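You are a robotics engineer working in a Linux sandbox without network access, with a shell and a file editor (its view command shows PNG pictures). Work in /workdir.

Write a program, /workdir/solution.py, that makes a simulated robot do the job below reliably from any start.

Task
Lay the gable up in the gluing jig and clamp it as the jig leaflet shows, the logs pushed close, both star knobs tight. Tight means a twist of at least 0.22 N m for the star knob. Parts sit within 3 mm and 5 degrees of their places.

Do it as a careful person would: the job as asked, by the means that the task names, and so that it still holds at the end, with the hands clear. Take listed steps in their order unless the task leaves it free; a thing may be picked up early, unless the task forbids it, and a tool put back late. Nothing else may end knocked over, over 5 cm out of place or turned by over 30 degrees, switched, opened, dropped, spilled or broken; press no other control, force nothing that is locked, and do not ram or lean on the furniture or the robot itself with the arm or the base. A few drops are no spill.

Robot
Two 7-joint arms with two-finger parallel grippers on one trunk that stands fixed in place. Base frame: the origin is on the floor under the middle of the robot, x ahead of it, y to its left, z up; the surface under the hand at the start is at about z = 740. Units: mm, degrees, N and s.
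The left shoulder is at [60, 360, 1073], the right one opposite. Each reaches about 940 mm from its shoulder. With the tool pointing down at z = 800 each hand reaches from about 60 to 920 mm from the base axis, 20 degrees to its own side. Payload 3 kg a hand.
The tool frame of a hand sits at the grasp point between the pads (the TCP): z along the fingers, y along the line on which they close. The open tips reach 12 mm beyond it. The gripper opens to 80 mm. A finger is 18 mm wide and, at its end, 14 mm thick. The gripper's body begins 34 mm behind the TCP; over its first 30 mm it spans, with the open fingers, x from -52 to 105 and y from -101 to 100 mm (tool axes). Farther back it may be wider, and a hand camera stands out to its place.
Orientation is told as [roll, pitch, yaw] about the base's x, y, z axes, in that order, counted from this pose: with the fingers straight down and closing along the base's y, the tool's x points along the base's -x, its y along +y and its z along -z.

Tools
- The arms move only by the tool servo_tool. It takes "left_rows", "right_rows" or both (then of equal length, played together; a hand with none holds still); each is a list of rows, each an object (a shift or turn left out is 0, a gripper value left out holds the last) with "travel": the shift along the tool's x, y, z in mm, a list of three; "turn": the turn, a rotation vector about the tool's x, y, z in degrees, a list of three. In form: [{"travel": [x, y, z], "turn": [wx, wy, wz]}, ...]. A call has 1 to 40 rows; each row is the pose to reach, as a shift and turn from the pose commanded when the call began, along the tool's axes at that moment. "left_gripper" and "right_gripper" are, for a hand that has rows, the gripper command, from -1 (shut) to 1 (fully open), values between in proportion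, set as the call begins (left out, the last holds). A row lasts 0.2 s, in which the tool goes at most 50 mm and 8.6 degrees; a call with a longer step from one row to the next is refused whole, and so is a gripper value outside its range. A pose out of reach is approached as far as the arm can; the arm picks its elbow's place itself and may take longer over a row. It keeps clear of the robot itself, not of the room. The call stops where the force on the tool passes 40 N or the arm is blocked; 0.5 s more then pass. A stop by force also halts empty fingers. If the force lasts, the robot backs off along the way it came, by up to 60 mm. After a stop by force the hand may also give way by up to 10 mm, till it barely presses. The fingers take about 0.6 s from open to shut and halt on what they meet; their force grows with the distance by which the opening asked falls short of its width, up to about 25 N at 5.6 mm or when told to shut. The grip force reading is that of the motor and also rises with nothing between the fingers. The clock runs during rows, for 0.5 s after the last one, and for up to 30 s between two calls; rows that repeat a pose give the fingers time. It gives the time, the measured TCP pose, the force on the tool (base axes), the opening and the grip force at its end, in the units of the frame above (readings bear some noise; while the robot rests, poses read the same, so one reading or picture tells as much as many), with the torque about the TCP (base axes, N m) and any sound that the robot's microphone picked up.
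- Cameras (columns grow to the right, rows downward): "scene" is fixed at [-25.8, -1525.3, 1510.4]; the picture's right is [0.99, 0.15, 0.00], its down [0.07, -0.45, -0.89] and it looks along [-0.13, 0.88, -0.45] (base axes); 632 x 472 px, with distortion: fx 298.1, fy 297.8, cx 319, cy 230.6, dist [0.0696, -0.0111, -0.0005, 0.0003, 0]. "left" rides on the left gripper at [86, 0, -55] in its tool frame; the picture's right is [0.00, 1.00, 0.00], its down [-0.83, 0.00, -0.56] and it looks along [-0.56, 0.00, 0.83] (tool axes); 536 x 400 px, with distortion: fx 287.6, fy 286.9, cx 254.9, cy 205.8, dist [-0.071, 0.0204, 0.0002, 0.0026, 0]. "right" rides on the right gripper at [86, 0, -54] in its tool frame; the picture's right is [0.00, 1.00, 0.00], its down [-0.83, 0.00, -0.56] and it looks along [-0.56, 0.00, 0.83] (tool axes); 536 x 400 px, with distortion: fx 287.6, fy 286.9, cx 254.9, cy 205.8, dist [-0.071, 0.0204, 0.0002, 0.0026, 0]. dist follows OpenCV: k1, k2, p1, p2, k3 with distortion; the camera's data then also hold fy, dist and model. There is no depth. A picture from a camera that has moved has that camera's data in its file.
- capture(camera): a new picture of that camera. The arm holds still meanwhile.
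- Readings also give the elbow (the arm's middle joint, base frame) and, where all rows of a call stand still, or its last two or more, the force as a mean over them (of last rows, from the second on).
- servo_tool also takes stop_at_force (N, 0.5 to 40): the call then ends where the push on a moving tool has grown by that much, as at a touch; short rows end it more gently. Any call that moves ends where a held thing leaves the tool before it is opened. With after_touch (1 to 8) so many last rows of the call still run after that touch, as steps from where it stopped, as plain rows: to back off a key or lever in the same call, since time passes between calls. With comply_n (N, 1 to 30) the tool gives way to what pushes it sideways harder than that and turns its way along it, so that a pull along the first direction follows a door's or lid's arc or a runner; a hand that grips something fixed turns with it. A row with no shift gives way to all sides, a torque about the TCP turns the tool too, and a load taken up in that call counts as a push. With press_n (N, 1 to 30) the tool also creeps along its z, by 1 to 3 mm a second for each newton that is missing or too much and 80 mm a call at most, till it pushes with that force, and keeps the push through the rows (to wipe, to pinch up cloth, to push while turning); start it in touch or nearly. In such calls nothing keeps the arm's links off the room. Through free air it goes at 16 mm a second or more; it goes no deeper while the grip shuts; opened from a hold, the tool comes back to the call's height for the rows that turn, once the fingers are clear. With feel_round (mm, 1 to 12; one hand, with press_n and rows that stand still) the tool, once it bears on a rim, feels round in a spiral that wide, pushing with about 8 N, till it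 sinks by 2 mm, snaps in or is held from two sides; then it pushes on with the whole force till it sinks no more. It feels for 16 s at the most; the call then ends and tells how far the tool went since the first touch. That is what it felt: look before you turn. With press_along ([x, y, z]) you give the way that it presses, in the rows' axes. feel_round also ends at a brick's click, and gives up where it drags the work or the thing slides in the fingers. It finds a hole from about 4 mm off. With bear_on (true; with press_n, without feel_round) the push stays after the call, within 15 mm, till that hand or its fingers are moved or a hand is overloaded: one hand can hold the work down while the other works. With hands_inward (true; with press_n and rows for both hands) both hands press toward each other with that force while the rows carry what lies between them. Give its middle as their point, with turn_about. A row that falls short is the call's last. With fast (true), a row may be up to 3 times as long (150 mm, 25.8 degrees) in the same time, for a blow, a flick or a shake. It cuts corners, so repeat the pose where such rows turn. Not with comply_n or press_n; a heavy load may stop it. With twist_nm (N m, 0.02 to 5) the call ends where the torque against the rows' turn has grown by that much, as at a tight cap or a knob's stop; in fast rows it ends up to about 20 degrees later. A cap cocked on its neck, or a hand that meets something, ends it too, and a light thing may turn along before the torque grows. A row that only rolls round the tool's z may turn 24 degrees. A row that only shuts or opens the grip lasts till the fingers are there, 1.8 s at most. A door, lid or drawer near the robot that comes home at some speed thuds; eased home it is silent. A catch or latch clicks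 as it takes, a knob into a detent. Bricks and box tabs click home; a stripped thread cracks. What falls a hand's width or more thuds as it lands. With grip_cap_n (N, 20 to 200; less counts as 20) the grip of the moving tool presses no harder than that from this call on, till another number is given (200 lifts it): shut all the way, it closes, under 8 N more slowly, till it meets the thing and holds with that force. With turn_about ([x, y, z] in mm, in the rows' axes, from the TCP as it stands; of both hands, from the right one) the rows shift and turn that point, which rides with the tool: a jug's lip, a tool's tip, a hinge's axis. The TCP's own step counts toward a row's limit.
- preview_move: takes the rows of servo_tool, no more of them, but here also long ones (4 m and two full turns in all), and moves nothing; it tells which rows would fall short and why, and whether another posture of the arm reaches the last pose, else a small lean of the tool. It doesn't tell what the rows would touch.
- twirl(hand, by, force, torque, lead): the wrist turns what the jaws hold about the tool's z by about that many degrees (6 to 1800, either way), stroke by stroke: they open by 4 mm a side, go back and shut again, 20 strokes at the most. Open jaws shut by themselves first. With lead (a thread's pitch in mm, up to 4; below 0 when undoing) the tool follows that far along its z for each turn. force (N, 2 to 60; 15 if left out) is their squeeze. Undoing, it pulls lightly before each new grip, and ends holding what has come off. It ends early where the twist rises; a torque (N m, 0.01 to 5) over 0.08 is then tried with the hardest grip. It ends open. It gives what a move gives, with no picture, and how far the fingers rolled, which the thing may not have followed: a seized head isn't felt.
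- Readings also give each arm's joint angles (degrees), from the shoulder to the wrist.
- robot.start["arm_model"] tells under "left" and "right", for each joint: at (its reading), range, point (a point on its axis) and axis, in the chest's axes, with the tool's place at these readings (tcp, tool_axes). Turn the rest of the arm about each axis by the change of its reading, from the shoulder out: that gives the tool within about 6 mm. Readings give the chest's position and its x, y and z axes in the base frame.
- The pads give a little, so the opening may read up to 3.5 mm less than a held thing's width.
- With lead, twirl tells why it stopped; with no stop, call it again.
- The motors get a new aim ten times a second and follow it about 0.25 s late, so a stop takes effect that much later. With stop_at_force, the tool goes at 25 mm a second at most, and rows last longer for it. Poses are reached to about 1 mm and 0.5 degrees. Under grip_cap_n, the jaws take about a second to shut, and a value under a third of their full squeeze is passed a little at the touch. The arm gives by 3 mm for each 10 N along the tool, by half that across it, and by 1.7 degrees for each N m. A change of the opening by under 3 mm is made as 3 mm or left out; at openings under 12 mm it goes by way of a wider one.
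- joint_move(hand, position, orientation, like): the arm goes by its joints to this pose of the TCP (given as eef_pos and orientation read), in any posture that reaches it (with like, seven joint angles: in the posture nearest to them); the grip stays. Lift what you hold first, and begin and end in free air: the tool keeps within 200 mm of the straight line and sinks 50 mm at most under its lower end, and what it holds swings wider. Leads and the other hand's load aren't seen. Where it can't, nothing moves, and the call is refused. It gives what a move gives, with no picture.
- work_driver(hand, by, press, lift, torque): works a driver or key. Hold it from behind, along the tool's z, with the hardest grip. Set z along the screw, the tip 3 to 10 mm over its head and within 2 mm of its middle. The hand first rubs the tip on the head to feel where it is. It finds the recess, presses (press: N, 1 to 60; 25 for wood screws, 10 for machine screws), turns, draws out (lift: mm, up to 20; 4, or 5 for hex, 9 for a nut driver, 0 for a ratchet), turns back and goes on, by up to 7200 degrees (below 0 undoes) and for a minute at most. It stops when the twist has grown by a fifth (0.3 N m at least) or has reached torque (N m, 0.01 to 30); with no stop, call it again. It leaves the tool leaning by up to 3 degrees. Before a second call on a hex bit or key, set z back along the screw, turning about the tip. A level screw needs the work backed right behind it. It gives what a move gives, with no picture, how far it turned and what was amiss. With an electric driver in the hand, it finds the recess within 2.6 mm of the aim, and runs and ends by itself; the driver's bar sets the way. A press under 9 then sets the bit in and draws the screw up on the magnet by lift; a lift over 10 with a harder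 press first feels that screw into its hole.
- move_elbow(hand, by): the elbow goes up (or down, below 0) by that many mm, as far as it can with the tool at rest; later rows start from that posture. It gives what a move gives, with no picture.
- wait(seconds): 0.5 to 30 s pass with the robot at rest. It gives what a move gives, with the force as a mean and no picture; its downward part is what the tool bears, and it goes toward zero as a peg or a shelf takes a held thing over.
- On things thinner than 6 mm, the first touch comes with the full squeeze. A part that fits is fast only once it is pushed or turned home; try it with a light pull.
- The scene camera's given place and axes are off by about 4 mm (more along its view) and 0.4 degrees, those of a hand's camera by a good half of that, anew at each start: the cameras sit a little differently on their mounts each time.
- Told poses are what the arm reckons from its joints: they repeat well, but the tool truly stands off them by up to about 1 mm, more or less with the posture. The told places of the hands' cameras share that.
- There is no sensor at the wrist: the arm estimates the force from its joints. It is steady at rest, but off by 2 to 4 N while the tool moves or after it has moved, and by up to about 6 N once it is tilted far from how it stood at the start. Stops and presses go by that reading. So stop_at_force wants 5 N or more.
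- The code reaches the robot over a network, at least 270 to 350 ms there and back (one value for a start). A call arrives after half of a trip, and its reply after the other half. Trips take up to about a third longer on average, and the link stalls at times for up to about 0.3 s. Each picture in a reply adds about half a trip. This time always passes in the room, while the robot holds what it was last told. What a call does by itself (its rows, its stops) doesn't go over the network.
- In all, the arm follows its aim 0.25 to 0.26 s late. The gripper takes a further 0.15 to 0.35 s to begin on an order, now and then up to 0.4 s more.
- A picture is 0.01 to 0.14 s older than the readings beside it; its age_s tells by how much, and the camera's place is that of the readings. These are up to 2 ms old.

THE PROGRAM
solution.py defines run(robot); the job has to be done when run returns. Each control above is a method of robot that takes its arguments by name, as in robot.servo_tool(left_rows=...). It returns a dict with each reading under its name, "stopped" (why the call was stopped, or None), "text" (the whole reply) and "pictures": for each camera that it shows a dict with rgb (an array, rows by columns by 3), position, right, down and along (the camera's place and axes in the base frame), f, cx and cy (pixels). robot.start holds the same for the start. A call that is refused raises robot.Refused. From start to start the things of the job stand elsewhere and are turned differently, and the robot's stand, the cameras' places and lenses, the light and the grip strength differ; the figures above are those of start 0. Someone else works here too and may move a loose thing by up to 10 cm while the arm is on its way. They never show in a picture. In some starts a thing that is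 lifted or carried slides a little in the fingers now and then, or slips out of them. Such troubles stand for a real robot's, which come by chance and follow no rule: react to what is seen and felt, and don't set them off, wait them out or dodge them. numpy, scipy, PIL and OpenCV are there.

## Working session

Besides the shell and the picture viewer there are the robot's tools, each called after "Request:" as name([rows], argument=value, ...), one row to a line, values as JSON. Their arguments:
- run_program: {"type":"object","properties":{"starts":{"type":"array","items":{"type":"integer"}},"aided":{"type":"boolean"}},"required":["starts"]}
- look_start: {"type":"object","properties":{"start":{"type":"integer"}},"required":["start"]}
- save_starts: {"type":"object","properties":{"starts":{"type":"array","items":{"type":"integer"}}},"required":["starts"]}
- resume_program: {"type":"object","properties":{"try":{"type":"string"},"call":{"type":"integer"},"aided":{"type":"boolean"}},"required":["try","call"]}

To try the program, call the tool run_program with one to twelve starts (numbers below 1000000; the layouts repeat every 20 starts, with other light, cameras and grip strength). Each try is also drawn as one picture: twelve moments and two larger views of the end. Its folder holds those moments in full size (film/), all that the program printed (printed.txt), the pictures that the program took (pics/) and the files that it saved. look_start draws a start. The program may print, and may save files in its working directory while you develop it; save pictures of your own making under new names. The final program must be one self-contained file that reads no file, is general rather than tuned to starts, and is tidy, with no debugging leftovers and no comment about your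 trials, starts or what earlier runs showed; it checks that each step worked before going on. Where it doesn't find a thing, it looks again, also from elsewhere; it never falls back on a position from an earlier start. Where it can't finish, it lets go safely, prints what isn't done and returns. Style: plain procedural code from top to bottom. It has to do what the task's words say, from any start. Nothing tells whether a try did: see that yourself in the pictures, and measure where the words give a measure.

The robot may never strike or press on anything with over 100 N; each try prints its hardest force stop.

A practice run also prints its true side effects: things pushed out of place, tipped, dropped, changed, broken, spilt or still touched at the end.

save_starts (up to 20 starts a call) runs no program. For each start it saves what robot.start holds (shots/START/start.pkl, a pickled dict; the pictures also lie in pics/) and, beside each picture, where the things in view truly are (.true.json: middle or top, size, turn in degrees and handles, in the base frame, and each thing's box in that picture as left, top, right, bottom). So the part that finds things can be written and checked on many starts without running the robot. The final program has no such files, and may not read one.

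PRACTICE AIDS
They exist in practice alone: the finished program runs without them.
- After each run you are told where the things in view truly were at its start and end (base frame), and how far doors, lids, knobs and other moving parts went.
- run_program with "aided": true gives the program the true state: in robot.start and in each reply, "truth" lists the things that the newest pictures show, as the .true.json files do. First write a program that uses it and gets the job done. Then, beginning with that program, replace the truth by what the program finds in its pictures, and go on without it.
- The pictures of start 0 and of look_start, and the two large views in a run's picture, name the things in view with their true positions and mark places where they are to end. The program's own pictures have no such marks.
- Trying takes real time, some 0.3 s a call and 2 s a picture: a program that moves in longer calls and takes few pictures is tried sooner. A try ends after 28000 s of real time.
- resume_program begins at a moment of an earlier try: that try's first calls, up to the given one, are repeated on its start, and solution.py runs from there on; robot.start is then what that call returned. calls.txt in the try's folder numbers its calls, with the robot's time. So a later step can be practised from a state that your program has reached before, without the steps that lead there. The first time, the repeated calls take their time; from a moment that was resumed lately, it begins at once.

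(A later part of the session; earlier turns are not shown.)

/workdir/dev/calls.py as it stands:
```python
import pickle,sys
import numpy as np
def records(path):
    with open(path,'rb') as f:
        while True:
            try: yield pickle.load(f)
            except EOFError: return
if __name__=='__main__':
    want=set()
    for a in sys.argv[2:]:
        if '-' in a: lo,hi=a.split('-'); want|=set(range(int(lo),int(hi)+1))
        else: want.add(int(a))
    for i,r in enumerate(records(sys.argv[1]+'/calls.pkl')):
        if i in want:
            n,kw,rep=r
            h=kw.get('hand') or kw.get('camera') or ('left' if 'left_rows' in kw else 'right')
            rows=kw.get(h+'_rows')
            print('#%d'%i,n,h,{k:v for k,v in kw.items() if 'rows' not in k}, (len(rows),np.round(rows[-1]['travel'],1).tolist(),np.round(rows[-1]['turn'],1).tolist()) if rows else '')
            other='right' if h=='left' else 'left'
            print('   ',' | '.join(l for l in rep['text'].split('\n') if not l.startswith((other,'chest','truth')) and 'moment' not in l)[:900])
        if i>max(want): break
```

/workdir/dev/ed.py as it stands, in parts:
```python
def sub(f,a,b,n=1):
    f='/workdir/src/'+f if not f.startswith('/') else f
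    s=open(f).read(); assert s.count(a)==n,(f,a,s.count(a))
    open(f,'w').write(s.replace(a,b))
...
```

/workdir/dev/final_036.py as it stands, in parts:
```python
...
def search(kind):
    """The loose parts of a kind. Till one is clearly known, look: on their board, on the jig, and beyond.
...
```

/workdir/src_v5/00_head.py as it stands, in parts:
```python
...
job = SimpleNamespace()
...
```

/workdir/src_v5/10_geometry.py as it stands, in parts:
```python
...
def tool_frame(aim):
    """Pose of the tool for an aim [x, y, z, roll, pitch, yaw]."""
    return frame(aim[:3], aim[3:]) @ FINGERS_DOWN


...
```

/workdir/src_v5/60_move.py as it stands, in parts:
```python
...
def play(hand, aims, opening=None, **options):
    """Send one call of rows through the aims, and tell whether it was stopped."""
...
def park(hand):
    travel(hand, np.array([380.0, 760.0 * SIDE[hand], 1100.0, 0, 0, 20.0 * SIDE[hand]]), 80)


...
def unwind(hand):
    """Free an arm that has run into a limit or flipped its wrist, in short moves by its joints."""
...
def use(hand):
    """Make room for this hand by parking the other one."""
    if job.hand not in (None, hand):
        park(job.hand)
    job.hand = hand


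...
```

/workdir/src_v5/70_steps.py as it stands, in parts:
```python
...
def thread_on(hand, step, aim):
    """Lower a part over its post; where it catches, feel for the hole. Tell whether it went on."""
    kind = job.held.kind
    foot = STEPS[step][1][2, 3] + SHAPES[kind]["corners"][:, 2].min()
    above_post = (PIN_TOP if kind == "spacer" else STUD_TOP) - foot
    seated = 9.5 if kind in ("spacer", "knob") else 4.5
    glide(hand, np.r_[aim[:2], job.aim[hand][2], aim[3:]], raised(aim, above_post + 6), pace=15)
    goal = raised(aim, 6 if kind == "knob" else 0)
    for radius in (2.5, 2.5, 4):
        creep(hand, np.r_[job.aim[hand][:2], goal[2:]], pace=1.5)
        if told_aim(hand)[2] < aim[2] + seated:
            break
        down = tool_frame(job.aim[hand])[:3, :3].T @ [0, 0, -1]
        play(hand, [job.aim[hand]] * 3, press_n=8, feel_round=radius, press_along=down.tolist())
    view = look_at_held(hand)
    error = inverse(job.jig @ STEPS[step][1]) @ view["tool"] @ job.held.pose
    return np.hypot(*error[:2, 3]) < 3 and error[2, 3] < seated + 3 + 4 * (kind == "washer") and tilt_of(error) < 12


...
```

Request:
run_program(starts=[310,312,319], aided=true)

```text
start 310: the program ran to its end; ended at 890 s after 250 calls; force stops 0; side effects: none; picture: runs/037_start310/film.png
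truly, at the start (base frame, mm): eaves mitered log middle [625.0, 321.0, 756.0], turned -90.0 degrees; lower mitered log middle [453.0, 321.0, 756.0], turned -117.0 degrees; upper mitered log middle [683.0, 248.0, 756.0], turned 79.0 degrees; peak mitered log middle [560.0, 329.0, 756.0], turned -90.0 degrees; heel spacer middle [499.0, -373.0, 756.0], turned -130.0 degrees; clamping bar middle [463.0, -251.0, 755.0], turned -90.0 degrees; thick washer middle [622.0, -190.0, 758.0], turned -91.0 degrees; heel spacer middle [695.0, -433.0, 753.0], turned 43.0 degrees; clamping bar middle [556.0, -328.0, 755.0], turned -89.0 degrees; thick washer middle [622.0, -260.0, 758.0], turned -91.0 degrees; star knob middle [731.0, -218.0, 759.0], turned -177.0 degrees; star knob middle [565.0, -206.0, 759.0], turned -8.0 degrees; gable stock board middle [600.0, 325.0, 744.0], turned -90.0 degrees; clamp board middle [601.0, -280.0, 751.0], turned -91.0 degrees; gluing jig middle [620.0, 20.0, 771.0], turned -90.0 degrees; jig leaflet middle [873.0, 49.0, 873.0], turned -90.0 degrees
truly, at the end (base frame, mm): eaves mitered log middle [559.0, 20.0, 768.0], turned -90.0 degrees; lower mitered log middle [579.0, 20.0, 768.0], turned -90.0 degrees; upper mitered log middle [599.0, 20.0, 768.0], turned -90.0 degrees; peak mitered log middle [618.0, 20.0, 768.0], turned -90.0 degrees; clamping bar middle [627.0, 55.0, 781.0], turned 0.0 degrees; thick washer middle [653.0, -16.0, 789.0], turned -76.0 degrees; clamping bar middle [627.0, -16.0, 781.0], turned 0.0 degrees; star knob middle [653.0, -16.0, 801.0], turned 156.0 degrees; star knob middle [654.0, 54.0, 801.0], turned -44.0 degrees
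The gable is laid up and clamped.

start 312: the program ran to its end; ended at 916 s after 246 calls; force stops 0; side effects: none; picture: runs/037_start312/film.png
truly, at the start (base frame, mm): eaves mitered log middle [631.0, 354.0, 756.0], turned -98.0 degrees; lower mitered log middle [490.0, 398.0, 756.0], turned -92.0 degrees; upper mitered log middle [684.0, 366.0, 756.0], turned -92.0 degrees; peak mitered log middle [726.0, 285.0, 756.0], turned 89.0 degrees; heel spacer middle [494.0, -302.0, 756.0], turned -166.0 degrees; clamping bar middle [492.0, -172.0, 755.0], turned -86.0 degrees; thick washer middle [620.0, -145.0, 758.0], turned -90.0 degrees; heel spacer middle [719.0, -185.0, 756.0], turned -106.0 degrees; clamping bar middle [435.0, -294.0, 746.0], turned -88.0 degrees; thick washer middle [620.0, -215.0, 758.0], turned -90.0 degrees; star knob middle [745.0, -344.0, 759.0], turned 33.0 degrees; star knob middle [632.0, -392.0, 751.0], turned -90.0 degrees; gable stock board middle [595.0, 382.0, 744.0], turned -92.0 degrees; clamp board middle [600.0, -235.0, 751.0], turned -90.0 degrees; gluing jig middle [620.0, 70.0, 771.0], turned -90.0 degrees; jig leaflet middle [875.0, 106.0, 873.0], turned -90.0 degrees
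truly, at the end (base frame, mm): eaves mitered log middle [560.0, 71.0, 768.0], turned -90.0 degrees; lower mitered log middle [579.0, 71.0, 768.0], turned -90.0 degrees; upper mitered log middle [599.0, 70.0, 768.0], turned -90.0 degrees; peak mitered log middle [618.0, 70.0, 768.0], turned -90.0 degrees; heel spacer middle [696.0, 105.0, 768.0], turned -152.0 degrees; clamping bar middle [627.0, 105.0, 781.0], turned 0.0 degrees; thick washer middle [654.0, 35.0, 789.0], turned -89.0 degrees; heel spacer middle [696.0, 35.0, 768.0], turned -93.0 degrees; clamping bar middle [628.0, 35.0, 781.0], turned 0.0 degrees; star knob middle [654.0, 35.0, 801.0], turned 23.0 degrees; star knob middle [654.0, 105.0, 801.0], turned -96.0 degrees
The gable is laid up and clamped.

start 319: the program ran to its end; ended at 953 s after 258 calls; force stops 0; side effects: none; picture: runs/037_start319/film.png
truly, at the start (base frame, mm): eaves mitered log middle [525.0, 321.0, 756.0], turned -90.0 degrees; upper mitered log middle [564.0, 303.0, 756.0], turned 85.0 degrees; peak mitered log middle [645.0, 380.0, 756.0], turned 123.0 degrees; heel spacer middle [415.0, -381.0, 756.0], turned 126.0 degrees; clamping bar middle [512.0, -391.0, 755.0], turned 77.0 degrees; thick washer middle [520.0, -195.0, 758.0], turned -90.0 degrees; heel spacer middle [657.0, -286.0, 753.0], turned 90.0 degrees; clamping bar middle [450.0, -265.0, 755.0], turned -90.0 degrees; thick washer middle [520.0, -265.0, 758.0], turned -90.0 degrees; star knob middle [629.0, -234.0, 759.0], turned -38.0 degrees; star knob middle [327.0, -335.0, 750.0], turned 128.0 degrees; gable stock board middle [500.0, 325.0, 744.0], turned -90.0 degrees; clamp board middle [500.0, -285.0, 751.0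], turned -90.0 degrees; gluing jig middle [520.0, 20.0, 771.0], turned -90.0 degrees; bed leaflet middle [789.0, -400.0, 873.0], turned -90.0 degrees; jig leaflet middle [772.0, 78.0, 873.0], turned -92.0 degrees
truly, at the end (base frame, mm): eaves mitered log middle [459.0, 20.0, 768.0], turned -90.0 degrees; lower mitered log middle [478.0, 20.0, 768.0], turned -90.0 degrees; upper mitered log middle [498.0, 20.0, 768.0], turned -90.0 degrees; peak mitered log middle [517.0, 20.0, 768.0], turned -90.0 degrees; heel spacer middle [595.0, 54.0, 768.0], turned 157.0 degrees; clamping bar middle [527.0, 54.0, 781.0], turned 0.0 degrees; thick washer middle [553.0, -15.0, 789.0], turned -75.0 degrees; heel spacer middle [595.0, -15.0, 768.0], turned -135.0 degrees; clamping bar middle [526.0, -15.0, 781.0], turned 0.0 degrees; thick washer middle [553.0, 54.0, 789.0], turned -75.0 degrees; star knob middle [553.0, 54.0, 801.0], turned -51.0 degrees; star knob middle [553.0, -16.0, 801.0], turned 109.0 degrees
The gable is laid up and clamped.
```

```bash
cd /workdir && cat > solution.py <<'E'
def run(robot):
    for l in robot.start["text"].split("\n"):
        if not l.startswith(("left_", "chest", "right_elbow")):
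            print(l[:420])
E
```

```text
(no output)
```

Request:
resume_program(try="036_start312", call=173)

```text
start 312: the program ran to its end; ended at 405 s after 0 calls; force stops 1, the hardest at 40 N; side effects: jig bar is still touched; picture: runs/038_start312/film.png
truly, at the start (base frame, mm): eaves mitered log middle [631.0, 354.0, 756.0], turned -98.0 degrees; lower mitered log middle [490.0, 398.0, 756.0], turned -92.0 degrees; upper mitered log middle [684.0, 366.0, 756.0], turned -92.0 degrees; peak mitered log middle [726.0, 285.0, 756.0], turned 89.0 degrees; heel spacer middle [494.0, -302.0, 756.0], turned -166.0 degrees; clamping bar middle [492.0, -172.0, 755.0], turned -86.0 degrees; thick washer middle [620.0, -145.0, 758.0], turned -90.0 degrees; heel spacer middle [719.0, -185.0, 756.0], turned -106.0 degrees; clamping bar middle [435.0, -294.0, 746.0], turned -88.0 degrees; thick washer middle [620.0, -215.0, 758.0], turned -90.0 degrees; star knob middle [745.0, -344.0, 759.0], turned 33.0 degrees; star knob middle [632.0, -392.0, 751.0], turned -90.0 degrees; gable stock board middle [595.0, 382.0, 744.0], turned -92.0 degrees; clamp board middle [600.0, -235.0, 751.0], turned -90.0 degrees; gluing jig middle [620.0, 70.0, 771.0], turned -90.0 degrees; jig leaflet middle [875.0, 106.0, 873.0], turned -90.0 degrees
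truly, at the end (base frame, mm): eaves mitered log middle [560.0, 71.0, 768.0], turned -90.0 degrees; lower mitered log middle [580.0, 70.0, 768.0], turned -90.0 degrees; upper mitered log middle [599.0, 70.0, 768.0], turned -90.0 degrees; peak mitered log middle [619.0, 70.0, 768.0], turned -90.0 degrees; clamping bar middle [628.0, 104.0, 781.0], turned 0.0 degrees; clamping bar middle [436.0, -294.0, 772.0], turned -89.0 degrees; star knob middle [745.0, -344.0, 759.0], turned 33.0 degrees; star knob middle [632.0, -392.0, 751.0], turned -89.0 degrees; clamp board middle [600.0, -235.0, 751.0], turned -90.0 degrees; bed leaflet middle [889.0, -350.0, 873.0], turned -90.0 degrees
t: 404.7
right_eef_pos: [435.0, -341.5, 785.5]
right_orientation: [10.2, -0.1, -88.5]
right_contact_force: [0.9, 0.8, -1.9]
right_moment: [-0.23, 0.24, 0.26]
right_gripper_width: 21.1
right_gripper_force: 35.0
right_joint angles: [6.9, 15.4, -6.8, 163.5, -12.0, -9.2, 101.1]
right joints allow a turn about the tool's z of: [90.0, -360.0]
stops so far: 1, the hardest at 40 N
```

Request:
resume_program(try="036_start312", call=172)

```text
start 312: the program ran to its end; ended at 403 s after 0 calls; force stops 1, the hardest at 40 N; side effects: jig bar is still touched; picture: runs/039_start312/film.png
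truly, at the start (base frame, mm): eaves mitered log middle [631.0, 354.0, 756.0], turned -98.0 degrees; lower mitered log middle [490.0, 398.0, 756.0], turned -92.0 degrees; upper mitered log middle [684.0, 366.0, 756.0], turned -92.0 degrees; peak mitered log middle [726.0, 285.0, 756.0], turned 89.0 degrees; heel spacer middle [494.0, -302.0, 756.0], turned -166.0 degrees; clamping bar middle [492.0, -172.0, 755.0], turned -86.0 degrees; thick washer middle [620.0, -145.0, 758.0], turned -90.0 degrees; heel spacer middle [719.0, -185.0, 756.0], turned -106.0 degrees; clamping bar middle [435.0, -294.0, 746.0], turned -88.0 degrees; thick washer middle [620.0, -215.0, 758.0], turned -90.0 degrees; star knob middle [745.0, -344.0, 759.0], turned 33.0 degrees; star knob middle [632.0, -392.0, 751.0], turned -90.0 degrees; gable stock board middle [595.0, 382.0, 744.0], turned -92.0 degrees; clamp board middle [600.0, -235.0, 751.0], turned -90.0 degrees; gluing jig middle [620.0, 70.0, 771.0], turned -90.0 degrees; jig leaflet middle [875.0, 106.0, 873.0], turned -90.0 degrees
truly, at the end (base frame, mm): eaves mitered log middle [560.0, 71.0, 768.0], turned -90.0 degrees; lower mitered log middle [580.0, 70.0, 768.0], turned -90.0 degrees; upper mitered log middle [599.0, 70.0, 768.0], turned -90.0 degrees; peak mitered log middle [619.0, 70.0, 768.0], turned -90.0 degrees; clamping bar middle [435.0, -294.0, 747.0], turned -88.0 degrees; star knob middle [745.0, -344.0, 759.0], turned 33.0 degrees; star knob middle [632.0, -392.0, 751.0], turned -89.0 degrees; clamp board middle [600.0, -235.0, 751.0], turned -90.0 degrees; bed leaflet middle [889.0, -350.0, 873.0], turned -90.0 degrees
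t: 403.0
right_eef_pos: [434.3, -341.3, 760.0]
right_orientation: [10.1, 0.0, -88.5]
right_contact_force: [0.7, 0.7, 0.2]
right_moment: [-0.08, 0.11, 0.2]
right_gripper_width: 21.1
right_gripper_force: 35.0
right_joint angles: [7.9, 21.7, -7.4, 161.7, -11.7, -13.7, 101.3]
right joints allow a turn about the tool's z of: [100.0, -360.0]
stops so far: 1, the hardest at 40 N
stopped in row 2 (right hand): the force on the tool passed its limit at 40 N (the readings are from after the stop); the commanded pose is now the measured one
```

Request:
resume_program(try="036_start310", call=177)

```text
start 310: the program ran to its end; ended at 417 s after 0 calls; force stops 0; side effects: jig bar is still touched; picture: runs/040_start310/film.png
truly, at the start (base frame, mm): eaves mitered log middle [625.0, 321.0, 756.0], turned -90.0 degrees; lower mitered log middle [453.0, 321.0, 756.0], turned -117.0 degrees; upper mitered log middle [683.0, 248.0, 756.0], turned 79.0 degrees; peak mitered log middle [560.0, 329.0, 756.0], turned -90.0 degrees; heel spacer middle [499.0, -373.0, 756.0], turned -130.0 degrees; clamping bar middle [463.0, -251.0, 755.0], turned -90.0 degrees; thick washer middle [622.0, -190.0, 758.0], turned -91.0 degrees; heel spacer middle [695.0, -433.0, 753.0], turned 43.0 degrees; clamping bar middle [556.0, -328.0, 755.0], turned -89.0 degrees; thick washer middle [622.0, -260.0, 758.0], turned -91.0 degrees; star knob middle [731.0, -218.0, 759.0], turned -177.0 degrees; star knob middle [565.0, -206.0, 759.0], turned -8.0 degrees; gable stock board middle [600.0, 325.0, 744.0], turned -90.0 degrees; clamp board middle [601.0, -280.0, 751.0], turned -91.0 degrees; gluing jig middle [620.0, 20.0, 771.0], turned -90.0 degrees; jig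 leaflet middle [873.0, 49.0, 873.0], turned -90.0 degrees
truly, at the end (base frame, mm): eaves mitered log middle [559.0, 20.0, 768.0], turned -91.0 degrees; lower mitered log middle [578.0, 19.0, 768.0], turned -91.0 degrees; upper mitered log middle [598.0, 18.0, 768.0], turned -91.0 degrees; peak mitered log middle [617.0, 18.0, 768.0], turned -91.0 degrees; heel spacer middle [695.0, 52.0, 768.0], turned -102.0 degrees; clamping bar middle [627.0, 53.0, 781.0], turned -1.0 degrees; clamping bar middle [625.0, -16.0, 781.0], turned -2.0 degrees; star knob middle [731.0, -218.0, 759.0], turned -177.0 degrees; star knob middle [565.0, -206.0, 759.0], turned -8.0 degrees; gluing jig middle [618.0, 18.0, 771.0], turned -91.0 degrees; jig leaflet middle [873.0, 49.0, 873.0], turned -90.0 degrees; clamp board middle [601.0, -280.0, 751.0], turned -91.0 degrees; gable stock board middle [600.0, 325.0, 744.0], turned -90.0 degrees; bed leaflet middle [889.0, -400.0, 873.0], turned -90.0 degrees
t: 416.9
right_eef_pos: [672.2, -17.8, 788.1]
right_orientation: [0.1, 0.0, -2.5]
right_contact_force: [0.6, -0.6, 10.9]
right_mean force: [0.48, 0.35, 9.03]
right_moment: [-0.2, -0.03, -0.21]
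right_gripper_width: 21.3
right_gripper_force: 28.6
right_joint angles: [16.3, 50.0, 15.3, 88.1, -16.8, 44.2, 41.1]
right joints allow a turn about the tool's z of: [110.0, -270.0]
the right tool went since the first touch: [-3.2, -2.6, -1.2]
```

Request:
resume_program(try="036_start319", call=326)

```text
start 319: the program ran to its end; ended at 958 s after 0 calls; force stops 0; side effects: none; picture: runs/041_start319/film.png
truly, at the start (base frame, mm): eaves mitered log middle [525.0, 321.0, 756.0], turned -90.0 degrees; upper mitered log middle [564.0, 303.0, 756.0], turned 85.0 degrees; peak mitered log middle [645.0, 380.0, 756.0], turned 123.0 degrees; heel spacer middle [415.0, -381.0, 756.0], turned 126.0 degrees; clamping bar middle [512.0, -391.0, 755.0], turned 77.0 degrees; thick washer middle [520.0, -195.0, 758.0], turned -90.0 degrees; heel spacer middle [657.0, -286.0, 753.0], turned 90.0 degrees; clamping bar middle [450.0, -265.0, 755.0], turned -90.0 degrees; thick washer middle [520.0, -265.0, 758.0], turned -90.0 degrees; star knob middle [629.0, -234.0, 759.0], turned -38.0 degrees; star knob middle [327.0, -335.0, 750.0], turned 128.0 degrees; gable stock board middle [500.0, 325.0, 744.0], turned -90.0 degrees; clamp board middle [500.0, -285.0, 751.0], turned -90.0 degrees; gluing jig middle [520.0, 20.0, 771.0], turned -90.0 degrees; bed leaflet middle [789.0, -400.0, 873.0], turned -90.0 degrees; jig leaflet middle [772.0, 78.0, 873.0], turned -92.0 degrees
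truly, at the end (base frame, mm): eaves mitered log middle [460.0, 20.0, 768.0], turned -90.0 degrees; lower mitered log middle [479.0, 20.0, 768.0], turned -90.0 degrees; upper mitered log middle [499.0, 19.0, 768.0], turned -90.0 degrees; peak mitered log middle [518.0, 19.0, 768.0], turned -90.0 degrees; heel spacer middle [595.0, 54.0, 768.0], turned 164.0 degrees; clamping bar middle [527.0, 54.0, 781.0], turned 0.0 degrees; thick washer middle [554.0, -16.0, 789.0], turned -75.0 degrees; heel spacer middle [596.0, -16.0, 768.0], turned 68.0 degrees; clamping bar middle [527.0, -16.0, 781.0], turned 0.0 degrees; thick washer middle [553.0, 54.0, 789.0], turned -76.0 degrees; star knob middle [554.0, 54.0, 804.0], turned 126.0 degrees; star knob middle [327.0, -335.0, 750.0], turned 128.0 degrees; gluing jig middle [520.0, 19.0, 771.0], turned -90.0 degrees; jig leaflet middle [772.0, 78.0, 873.0], turned -92.0 degrees; gable stock board middle [500.0, 325.0, 744.0], turned -90.0 degrees; clamp board middle [500.0, -285.0, 751.0], turned -90.0 degrees
t: 957.4
right_eef_pos: [553.3, 54.4, 818.6]
right_orientation: [0.0, 0.3, -33.4]
right_contact_force: [1.5, -0.8, -2.1]
right_mean force: [1.56, -1.01, -1.98]
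right_moment: [0.06, 0.17, -0.04]
right_gripper_width: 54.2
right_gripper_force: 0.0
right_joint angles: [163.6, -72.3, -109.2, 99.8, -74.4, 68.8, 110.9]
fingers rolled: 479.0
strokes: 7
```

```bash
cd /workdir && cp dev/final_036.py solution.py && export OMP_NUM_THREADS=1 OPENBLAS_NUM_THREADS=1 && cat > dev/t_post.py <<'E'
exec(open('dev/lib.py').read())
import re
for run in sorted(sum((glob.glob('runs/%s_start*'%p) for p in sys.argv[1:]),[])):
    out=[];feel=[];t0=0;prev=None;odd={}
    for i,r in enumerate(records(run+'/calls.pkl')):
        if i==0: rng=r['arm_model']['right']['range']; continue
        n,kw,rep=r
        if 'left_eef_pos' in rep:
            h=kw.get('hand') or ('left' if 'left_rows' in kw else 'right'); q=np.array(rep[h+'_joint angles'])
            if abs(q[0])>100 or abs(q[2])>120 or abs(q[4])>110: odd.setdefault(h,[]).append((i,np.round(q).astype(int).tolist()))
            if 'feel_round' in kw:
                m=re.search(r'first touch: (\[.*?\])',rep['text']); feel.append('#%d %ds dz%.0f %s'%(i,rep['t']-t0,rep[h+'_eef_pos'][2]-prev[h+'_eef_pos'][2],m[1] if m else '-'))
            prev=rep
        t0=rep.get('t',t0)
    print(run[5:],'| feel',feel,'| odd',{h:(len(v),v[0][0],v[-1][0],v[len(v)//2][1]) for h,v in odd.items()})
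print(rng)
E
(python dev/t_post.py 027 037 031 > /tmp/p1 & python dev/t_post.py 035 023 > /tmp/p2; wait); cat /tmp/p1 /tmp/p2 | grep -v "feel \[\] | odd {}" | sed "s/'//g" | cut -c1-260; cat /tmp/p1 /tmp/p2 | wc -l
```

```text
027_start230 | feel [#177 2s dz-8 [0.0, -0.1, -7.7], #224 8s dz-3 [-0.4, 0.0, -0.2]] | odd {}
027_start231 | feel [#218 5s dz-3 [0.0, 0.0, 0.0], #237 5s dz-3 [-0.1, -0.1, 0.0]] | odd {right: (4, 165, 168, [-16, 22, 15, 152, -119, 5, 23])}
027_start232 | feel [#191 3s dz-22 [-0.5, -0.1, -22.4], #271 8s dz-3 [-1.3, -1.0, 0.0]] | odd {}
027_start233 | feel [#164 2s dz-8 [-0.7, -1.0, -7.6], #230 6s dz-3 [-1.1, -0.2, -3.5]] | odd {right: (68, 34, 256, [-108, -40, 143, 111, 36, 42, -16])}
027_start234 | feel [#192 17s dz-8 [-0.5, -1.0, -0.7]] | odd {right: (6, 167, 199, [-32, 41, 61, 155, -124, 51, 119])}
027_start235 | feel [] | odd {right: (9, 72, 83, [-98, -34, 164, 118, 16, 30, -208]), left: (25, 104, 133, [-117, -30, 141, 144, 59, 22, -120])}
027_start236 | feel [#175 4s dz-23 [-1.1, 0.0, -23.4], #192 17s dz-8 [-1.0, -2.1, -0.5]] | odd {}
027_start237 | feel [#180 3s dz-8 [-1.0, -0.4, -7.8], #242 6s dz-4 [-2.4, -0.4, -4.1], #261 5s dz-3 [-1.0, -0.1, -3.4]] | odd {right: (5, 140, 145, [-89, 60, 60, 147, -140, 37, 86])}
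027_start238 | feel [#144 4s dz-23 [-0.8, 0.3, -22.8], #210 3s dz-11 [-0.3, 0.0, -10.7], #259 7s dz-4 [-2.4, -0.9, -4.0]] | odd {}
027_start239 | feel [#250 16s dz-3 [-1.5, -1.9, -0.2]] | odd {right: (8, 149, 172, [110, 25, -67, 136, 41, 55, 12])}
027_start240 | feel [#194 7s dz-7 [-0.4, -1.9, -0.5], #215 3s dz-22 [-0.1, -0.2, -10.1], #217 6s dz-1 [-1.0, -0.3, -0.5], #219 5s dz-0 [-0.7, -1.8, -0.4], #300 7s dz-3 [-0.3, -0.5, -0.1]] | odd {}
027_start241 | feel [#185 7s dz-8 [-1.0, -0.1, -1.0], #232 6s dz-4 [-2.3, 0.1, -4.1]] | odd {}
031_start242 | feel [#128 5s dz-23 [-0.5, -0.4, -22.7], #161 2s dz-10 [0.1, 0.1, -9.4]] | odd {}
031_start244 | feel [] | odd {left: (39, 81, 119, [-29, 21, 50, 124, 163, -33, -151])}
031_start245 | feel [#238 6s dz-3 [-0.8, -0.6, -3.3]] | odd {right: (28, 72, 145, [-87, -35, 141, 124, 39, 34, -65]), left: (18, 92, 121, [149, -36, -124, 146, -72, 31, -3])}
031_start246 | feel [#140 18s dz-22 [0.3, -2.5, -0.1], #173 4s dz-26 [-1.6, 1.1, -26.1], #236 5s dz-4 [-1.0, -0.2, -3.4]] | odd {}
031_start247 | feel [#128 3s dz-22 [-0.2, 0.0, -22.6], #220 5s dz-3 [-0.3, 0.0, -3.2]] | odd {}
031_start249 | feel [#128 7s dz-23 [-0.5, -0.1, -0.6], #145 8s dz-23 [-0.9, -1.4, -1.1], #179 6s dz-8 [-0.8, -1.6, -0.3], #226 5s dz-3 [-0.3, 0.0, -3.3]] | odd {}
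031_start257 | feel [#152 4s dz-22 [0.0, -0.6, -22.4]] | odd {right: (5, 142, 147, [-90, 63, 60, 147, -139, 39, 83])}
031_start260 | feel [#128 6s dz-24 [-2.1, 0.4, -24.2], #198 5s dz-12 [3.3, 2.3, -11.8], #206 4s dz-12 [2.9, 1.1, -11.6], #214 5s dz-11 [2.3, 1.2, -11.4], #231 5s dz-12 [3.1, 1.3, -12.0], #239 5s dz-12 [2.6, 1.2, -11.7], #247 4s dz-11 [1.6, 1.1, -10.9], #292 6s
031_start263 | feel [#171 3s dz-23 [-0.4, -0.4, -22.8], #188 7s dz-22 [-0.8, -0.7, -0.6], #205 17s dz-8 [-1.6, -1.6, -0.4]] | odd {}
031_start264 | feel [#147 4s dz-23 [-0.5, 0.1, -22.7], #207 6s dz-10 [2.8, -1.7, -9.8], #215 6s dz-10 [2.0, -2.6, -9.7], #256 7s dz-10 [3.0, -2.5, -10.4], #264 6s dz-10 [2.5, -2.2, -9.9], #272 6s dz-10 [2.6, -1.9, -9.6]] | odd {left: (1, 376, 376, [80, 11, -13
037_start310 | feel [#128 3s dz-22 [-0.4, -0.1, -22.6]] | odd {}
037_start319 | feel [#152 13s dz-22 [-0.9, -0.3, -0.3], #248 6s dz-4 [-1.0, 0.8, -3.7]] | odd {}
[[-164.0, 164.0], [-99.0, 99.0], [-164.0, 164.0], [6.0, 174.0], [-164.0, 164.0], [-33.0, 179.0], [-209.0, 119.0]]
023_start181 | feel [#226 3s dz-8 [-0.3, -0.6, -7.9], #327 17s dz-9 [-1.4, -2.9, -1.4], #503 6s dz-3 [-0.8, -0.6, -1.3]] | odd {right: (5, 493, 498, [59, 28, -14, 135, -117, 22, 1])}
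023_start182 | feel [#190 4s dz-23 [-0.3, -0.3, -22.6], #243 3s dz-12 [-0.2, 0.4, -11.7]] | odd {}
023_start184 | feel [] | odd {right: (45, 956, 1076, [152, -73, -99, 80, -64, 91, 50])}
023_start185 | feel [#181 3s dz-9 [-0.1, -0.4, -8.7], #183 7s dz-0 [-0.3, 0.0, -0.2], #185 6s dz-0 [-0.2, -0.1, -0.1], #192 5s dz-1 [0.1, -0.1, -0.7], #194 6s dz-0 [-1.2, 0.3, 0.0], #196 5s dz-13 [-0.6, 0.2, -13.0]] | odd {right: (48, 84, 495, [-60, -48, 125, 
023_start186 | feel [#217 3s dz-23 [-0.8, -0.6, -22.6]] | odd {left: (36, 891, 1211, [-134, -69, 93, 110, 62, 85, -60])}
023_start187 | feel [#286 3s dz-8 [-0.3, -0.2, -8.0], #449 5s dz-14 [-2.7, 0.4, -13.5], #457 4s dz-13 [1.9, 1.1, -13.1]] | odd {right: (41, 93, 229, [-101, -21, 135, 154, 54, 18, -46])}
023_start188 | feel [#185 4s dz-16 [-0.2, -0.6, -15.6]] | odd {right: (2, 199, 200, [-44, 54, 46, 126, -114, 7, -107]), left: (14, 406, 431, [83, 29, -21, 137, -121, 26, -12])}
023_start189 | feel [#235 4s dz-23 [-0.7, 0.4, -23.1]] | odd {right: (42, 1219, 1341, [122, -76, -92, 93, -71, 96, 34])}
023_start190 | feel [#236 2s dz-8 [0.1, -0.2, -7.6], #540 17s dz-3 [-5.1, -3.0, -0.3]] | odd {}
023_start193 | feel [#320 4s dz-22 [-0.4, -0.4, -22.6], #454 3s dz-14 [-0.1, -1.0, -13.3]] | odd {right: (10, 30, 42, [-84, -50, 150, 104, 20, 28, -7])}
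035_start265 | feel [#164 9s dz-23 [0.5, 0.7, -1.0], #191 10s dz-26 [-1.7, 2.0, -0.6], #209 9s dz-8 [-0.7, -0.6, -0.6]] | odd {right: (27, 72, 133, [-89, -39, 143, 122, 44, 33, -68]), left: (15, 94, 109, [147, -38, -124, 146, -73, 31, -4])}
035_start266 | feel [#143 8s dz-22 [0.0, -1.0, -0.3], #161 3s dz-8 [-0.8, 0.5, -7.9], #242 7s dz-4 [-2.4, -0.7, -3.9]] | odd {}
035_start267 | feel [#128 4s dz-23 [-0.2, -0.3, -12.0], #160 9s dz-25 [-0.6, -1.0, -1.7], #177 2s dz-8 [-0.4, -0.3, -7.9], #209 14s dz-11 [-1.5, -0.7, 0.1]] | odd {}
035_start268 | feel [#130 6s dz-22 [-0.4, -0.7, -0.2], #147 6s dz-23 [0.3, 0.7, -0.8], #164 10s dz-8 [-0.9, -1.1, -0.2], #181 9s dz-8 [-1.3, -0.5, -0.1]] | odd {}
035_start269 | feel [#155 4s dz-22 [0.0, 0.2, -12.0], #172 4s dz-22 [-0.4, -0.3, -22.5], #271 5s dz-3 [-0.8, -0.4, -3.4]] | odd {}
035_start270 | feel [#219 3s dz-11 [-0.4, -0.5, -10.7]] | odd {}
035_start271 | feel [#142 7s dz-23 [-0.9, 0.0, -0.5], #174 5s dz-8 [-1.1, -1.1, -0.1], #236 6s dz-3 [-0.3, 0.3, -3.4], #256 6s dz-3 [-0.5, -0.6, 0.0]] | odd {right: (4, 183, 186, [-8, 21, 8, 150, -124, 3, 30])}
035_start272 | feel [#143 7s dz-10 [-2.0, -1.0, -0.6], #193 3s dz-12 [-0.3, -0.5, -11.6], #210 3s dz-11 [-0.6, -0.8, -10.9], #245 5s dz-4 [-0.6, -0.7, 0.1]] | odd {}
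035_start273 | feel [#302 4s dz-3 [-1.1, -0.4, -3.2]] | odd {right: (57, 34, 312, [-108, -40, 143, 111, 36, 42, -16]), left: (31, 135, 169, [106, -52, -109, 140, -81, 48, -32])}
035_start280 | feel [#182 2s dz-7 [-0.5, 0.0, -7.2]] | odd {}
035_start283 | feel [#129 8s dz-23 [-0.3, -0.7, -0.9], #257 5s dz-3 [-0.8, 0.0, -3.3]] | odd {}
035_start284 | feel [#188 2s dz-8 [-0.7, 0.7, -8.0]] | odd {}
[[-164.0, 164.0], [-99.0, 99.0], [-164.0, 164.0], [6.0, 174.0], [-164.0, 164.0], [-33.0, 179.0], [-209.0, 119.0]]
51
```

```bash
cd /workdir && python - <<'E'
exec(open('dev/ed.py').read())
sub('60_move.py','''    """Make room for this hand by parking the other one."""
    if job.hand not in (None, hand):
        park(job.hand)
    job.hand = hand
''','''    """Make room for this hand by parking the other one, and unwind its arm if that is twisted far round."""
    if job.hand not in (None, hand):
        park(job.hand)
    job.hand = hand
    if np.abs(job.reply[f"{hand}_joint angles"][0:5:2]).max() > 110:
        unwind(hand)
''')
sub('70_steps.py','''    """Lower a part over its post; where it catches, feel for the hole. Tell whether it went on."""''','''    """Lower a part over its post; where it catches twice, feel for the hole. Tell whether it went on."""''')
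sub('70_steps.py','''    for radius in (2.5, 2.5, 4):
''','''    for radius in (0, 2.5, 2.5, 4):
''')
sub('70_steps.py','''        down = tool_frame(job.aim[hand])[:3, :3].T @ [0, 0, -1]
        play(hand, [job.aim[hand]] * 3, press_n=8, feel_round=radius, press_along=down.tolist())
''','''        if radius:
            down = tool_frame(job.aim[hand])[:3, :3].T @ [0, 0, -1]
            play(hand, [job.aim[hand]] * 3, press_n=8, feel_round=radius, press_along=down.tolist())
''')
E
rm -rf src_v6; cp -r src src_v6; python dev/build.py
```

```text
1653 lines
```

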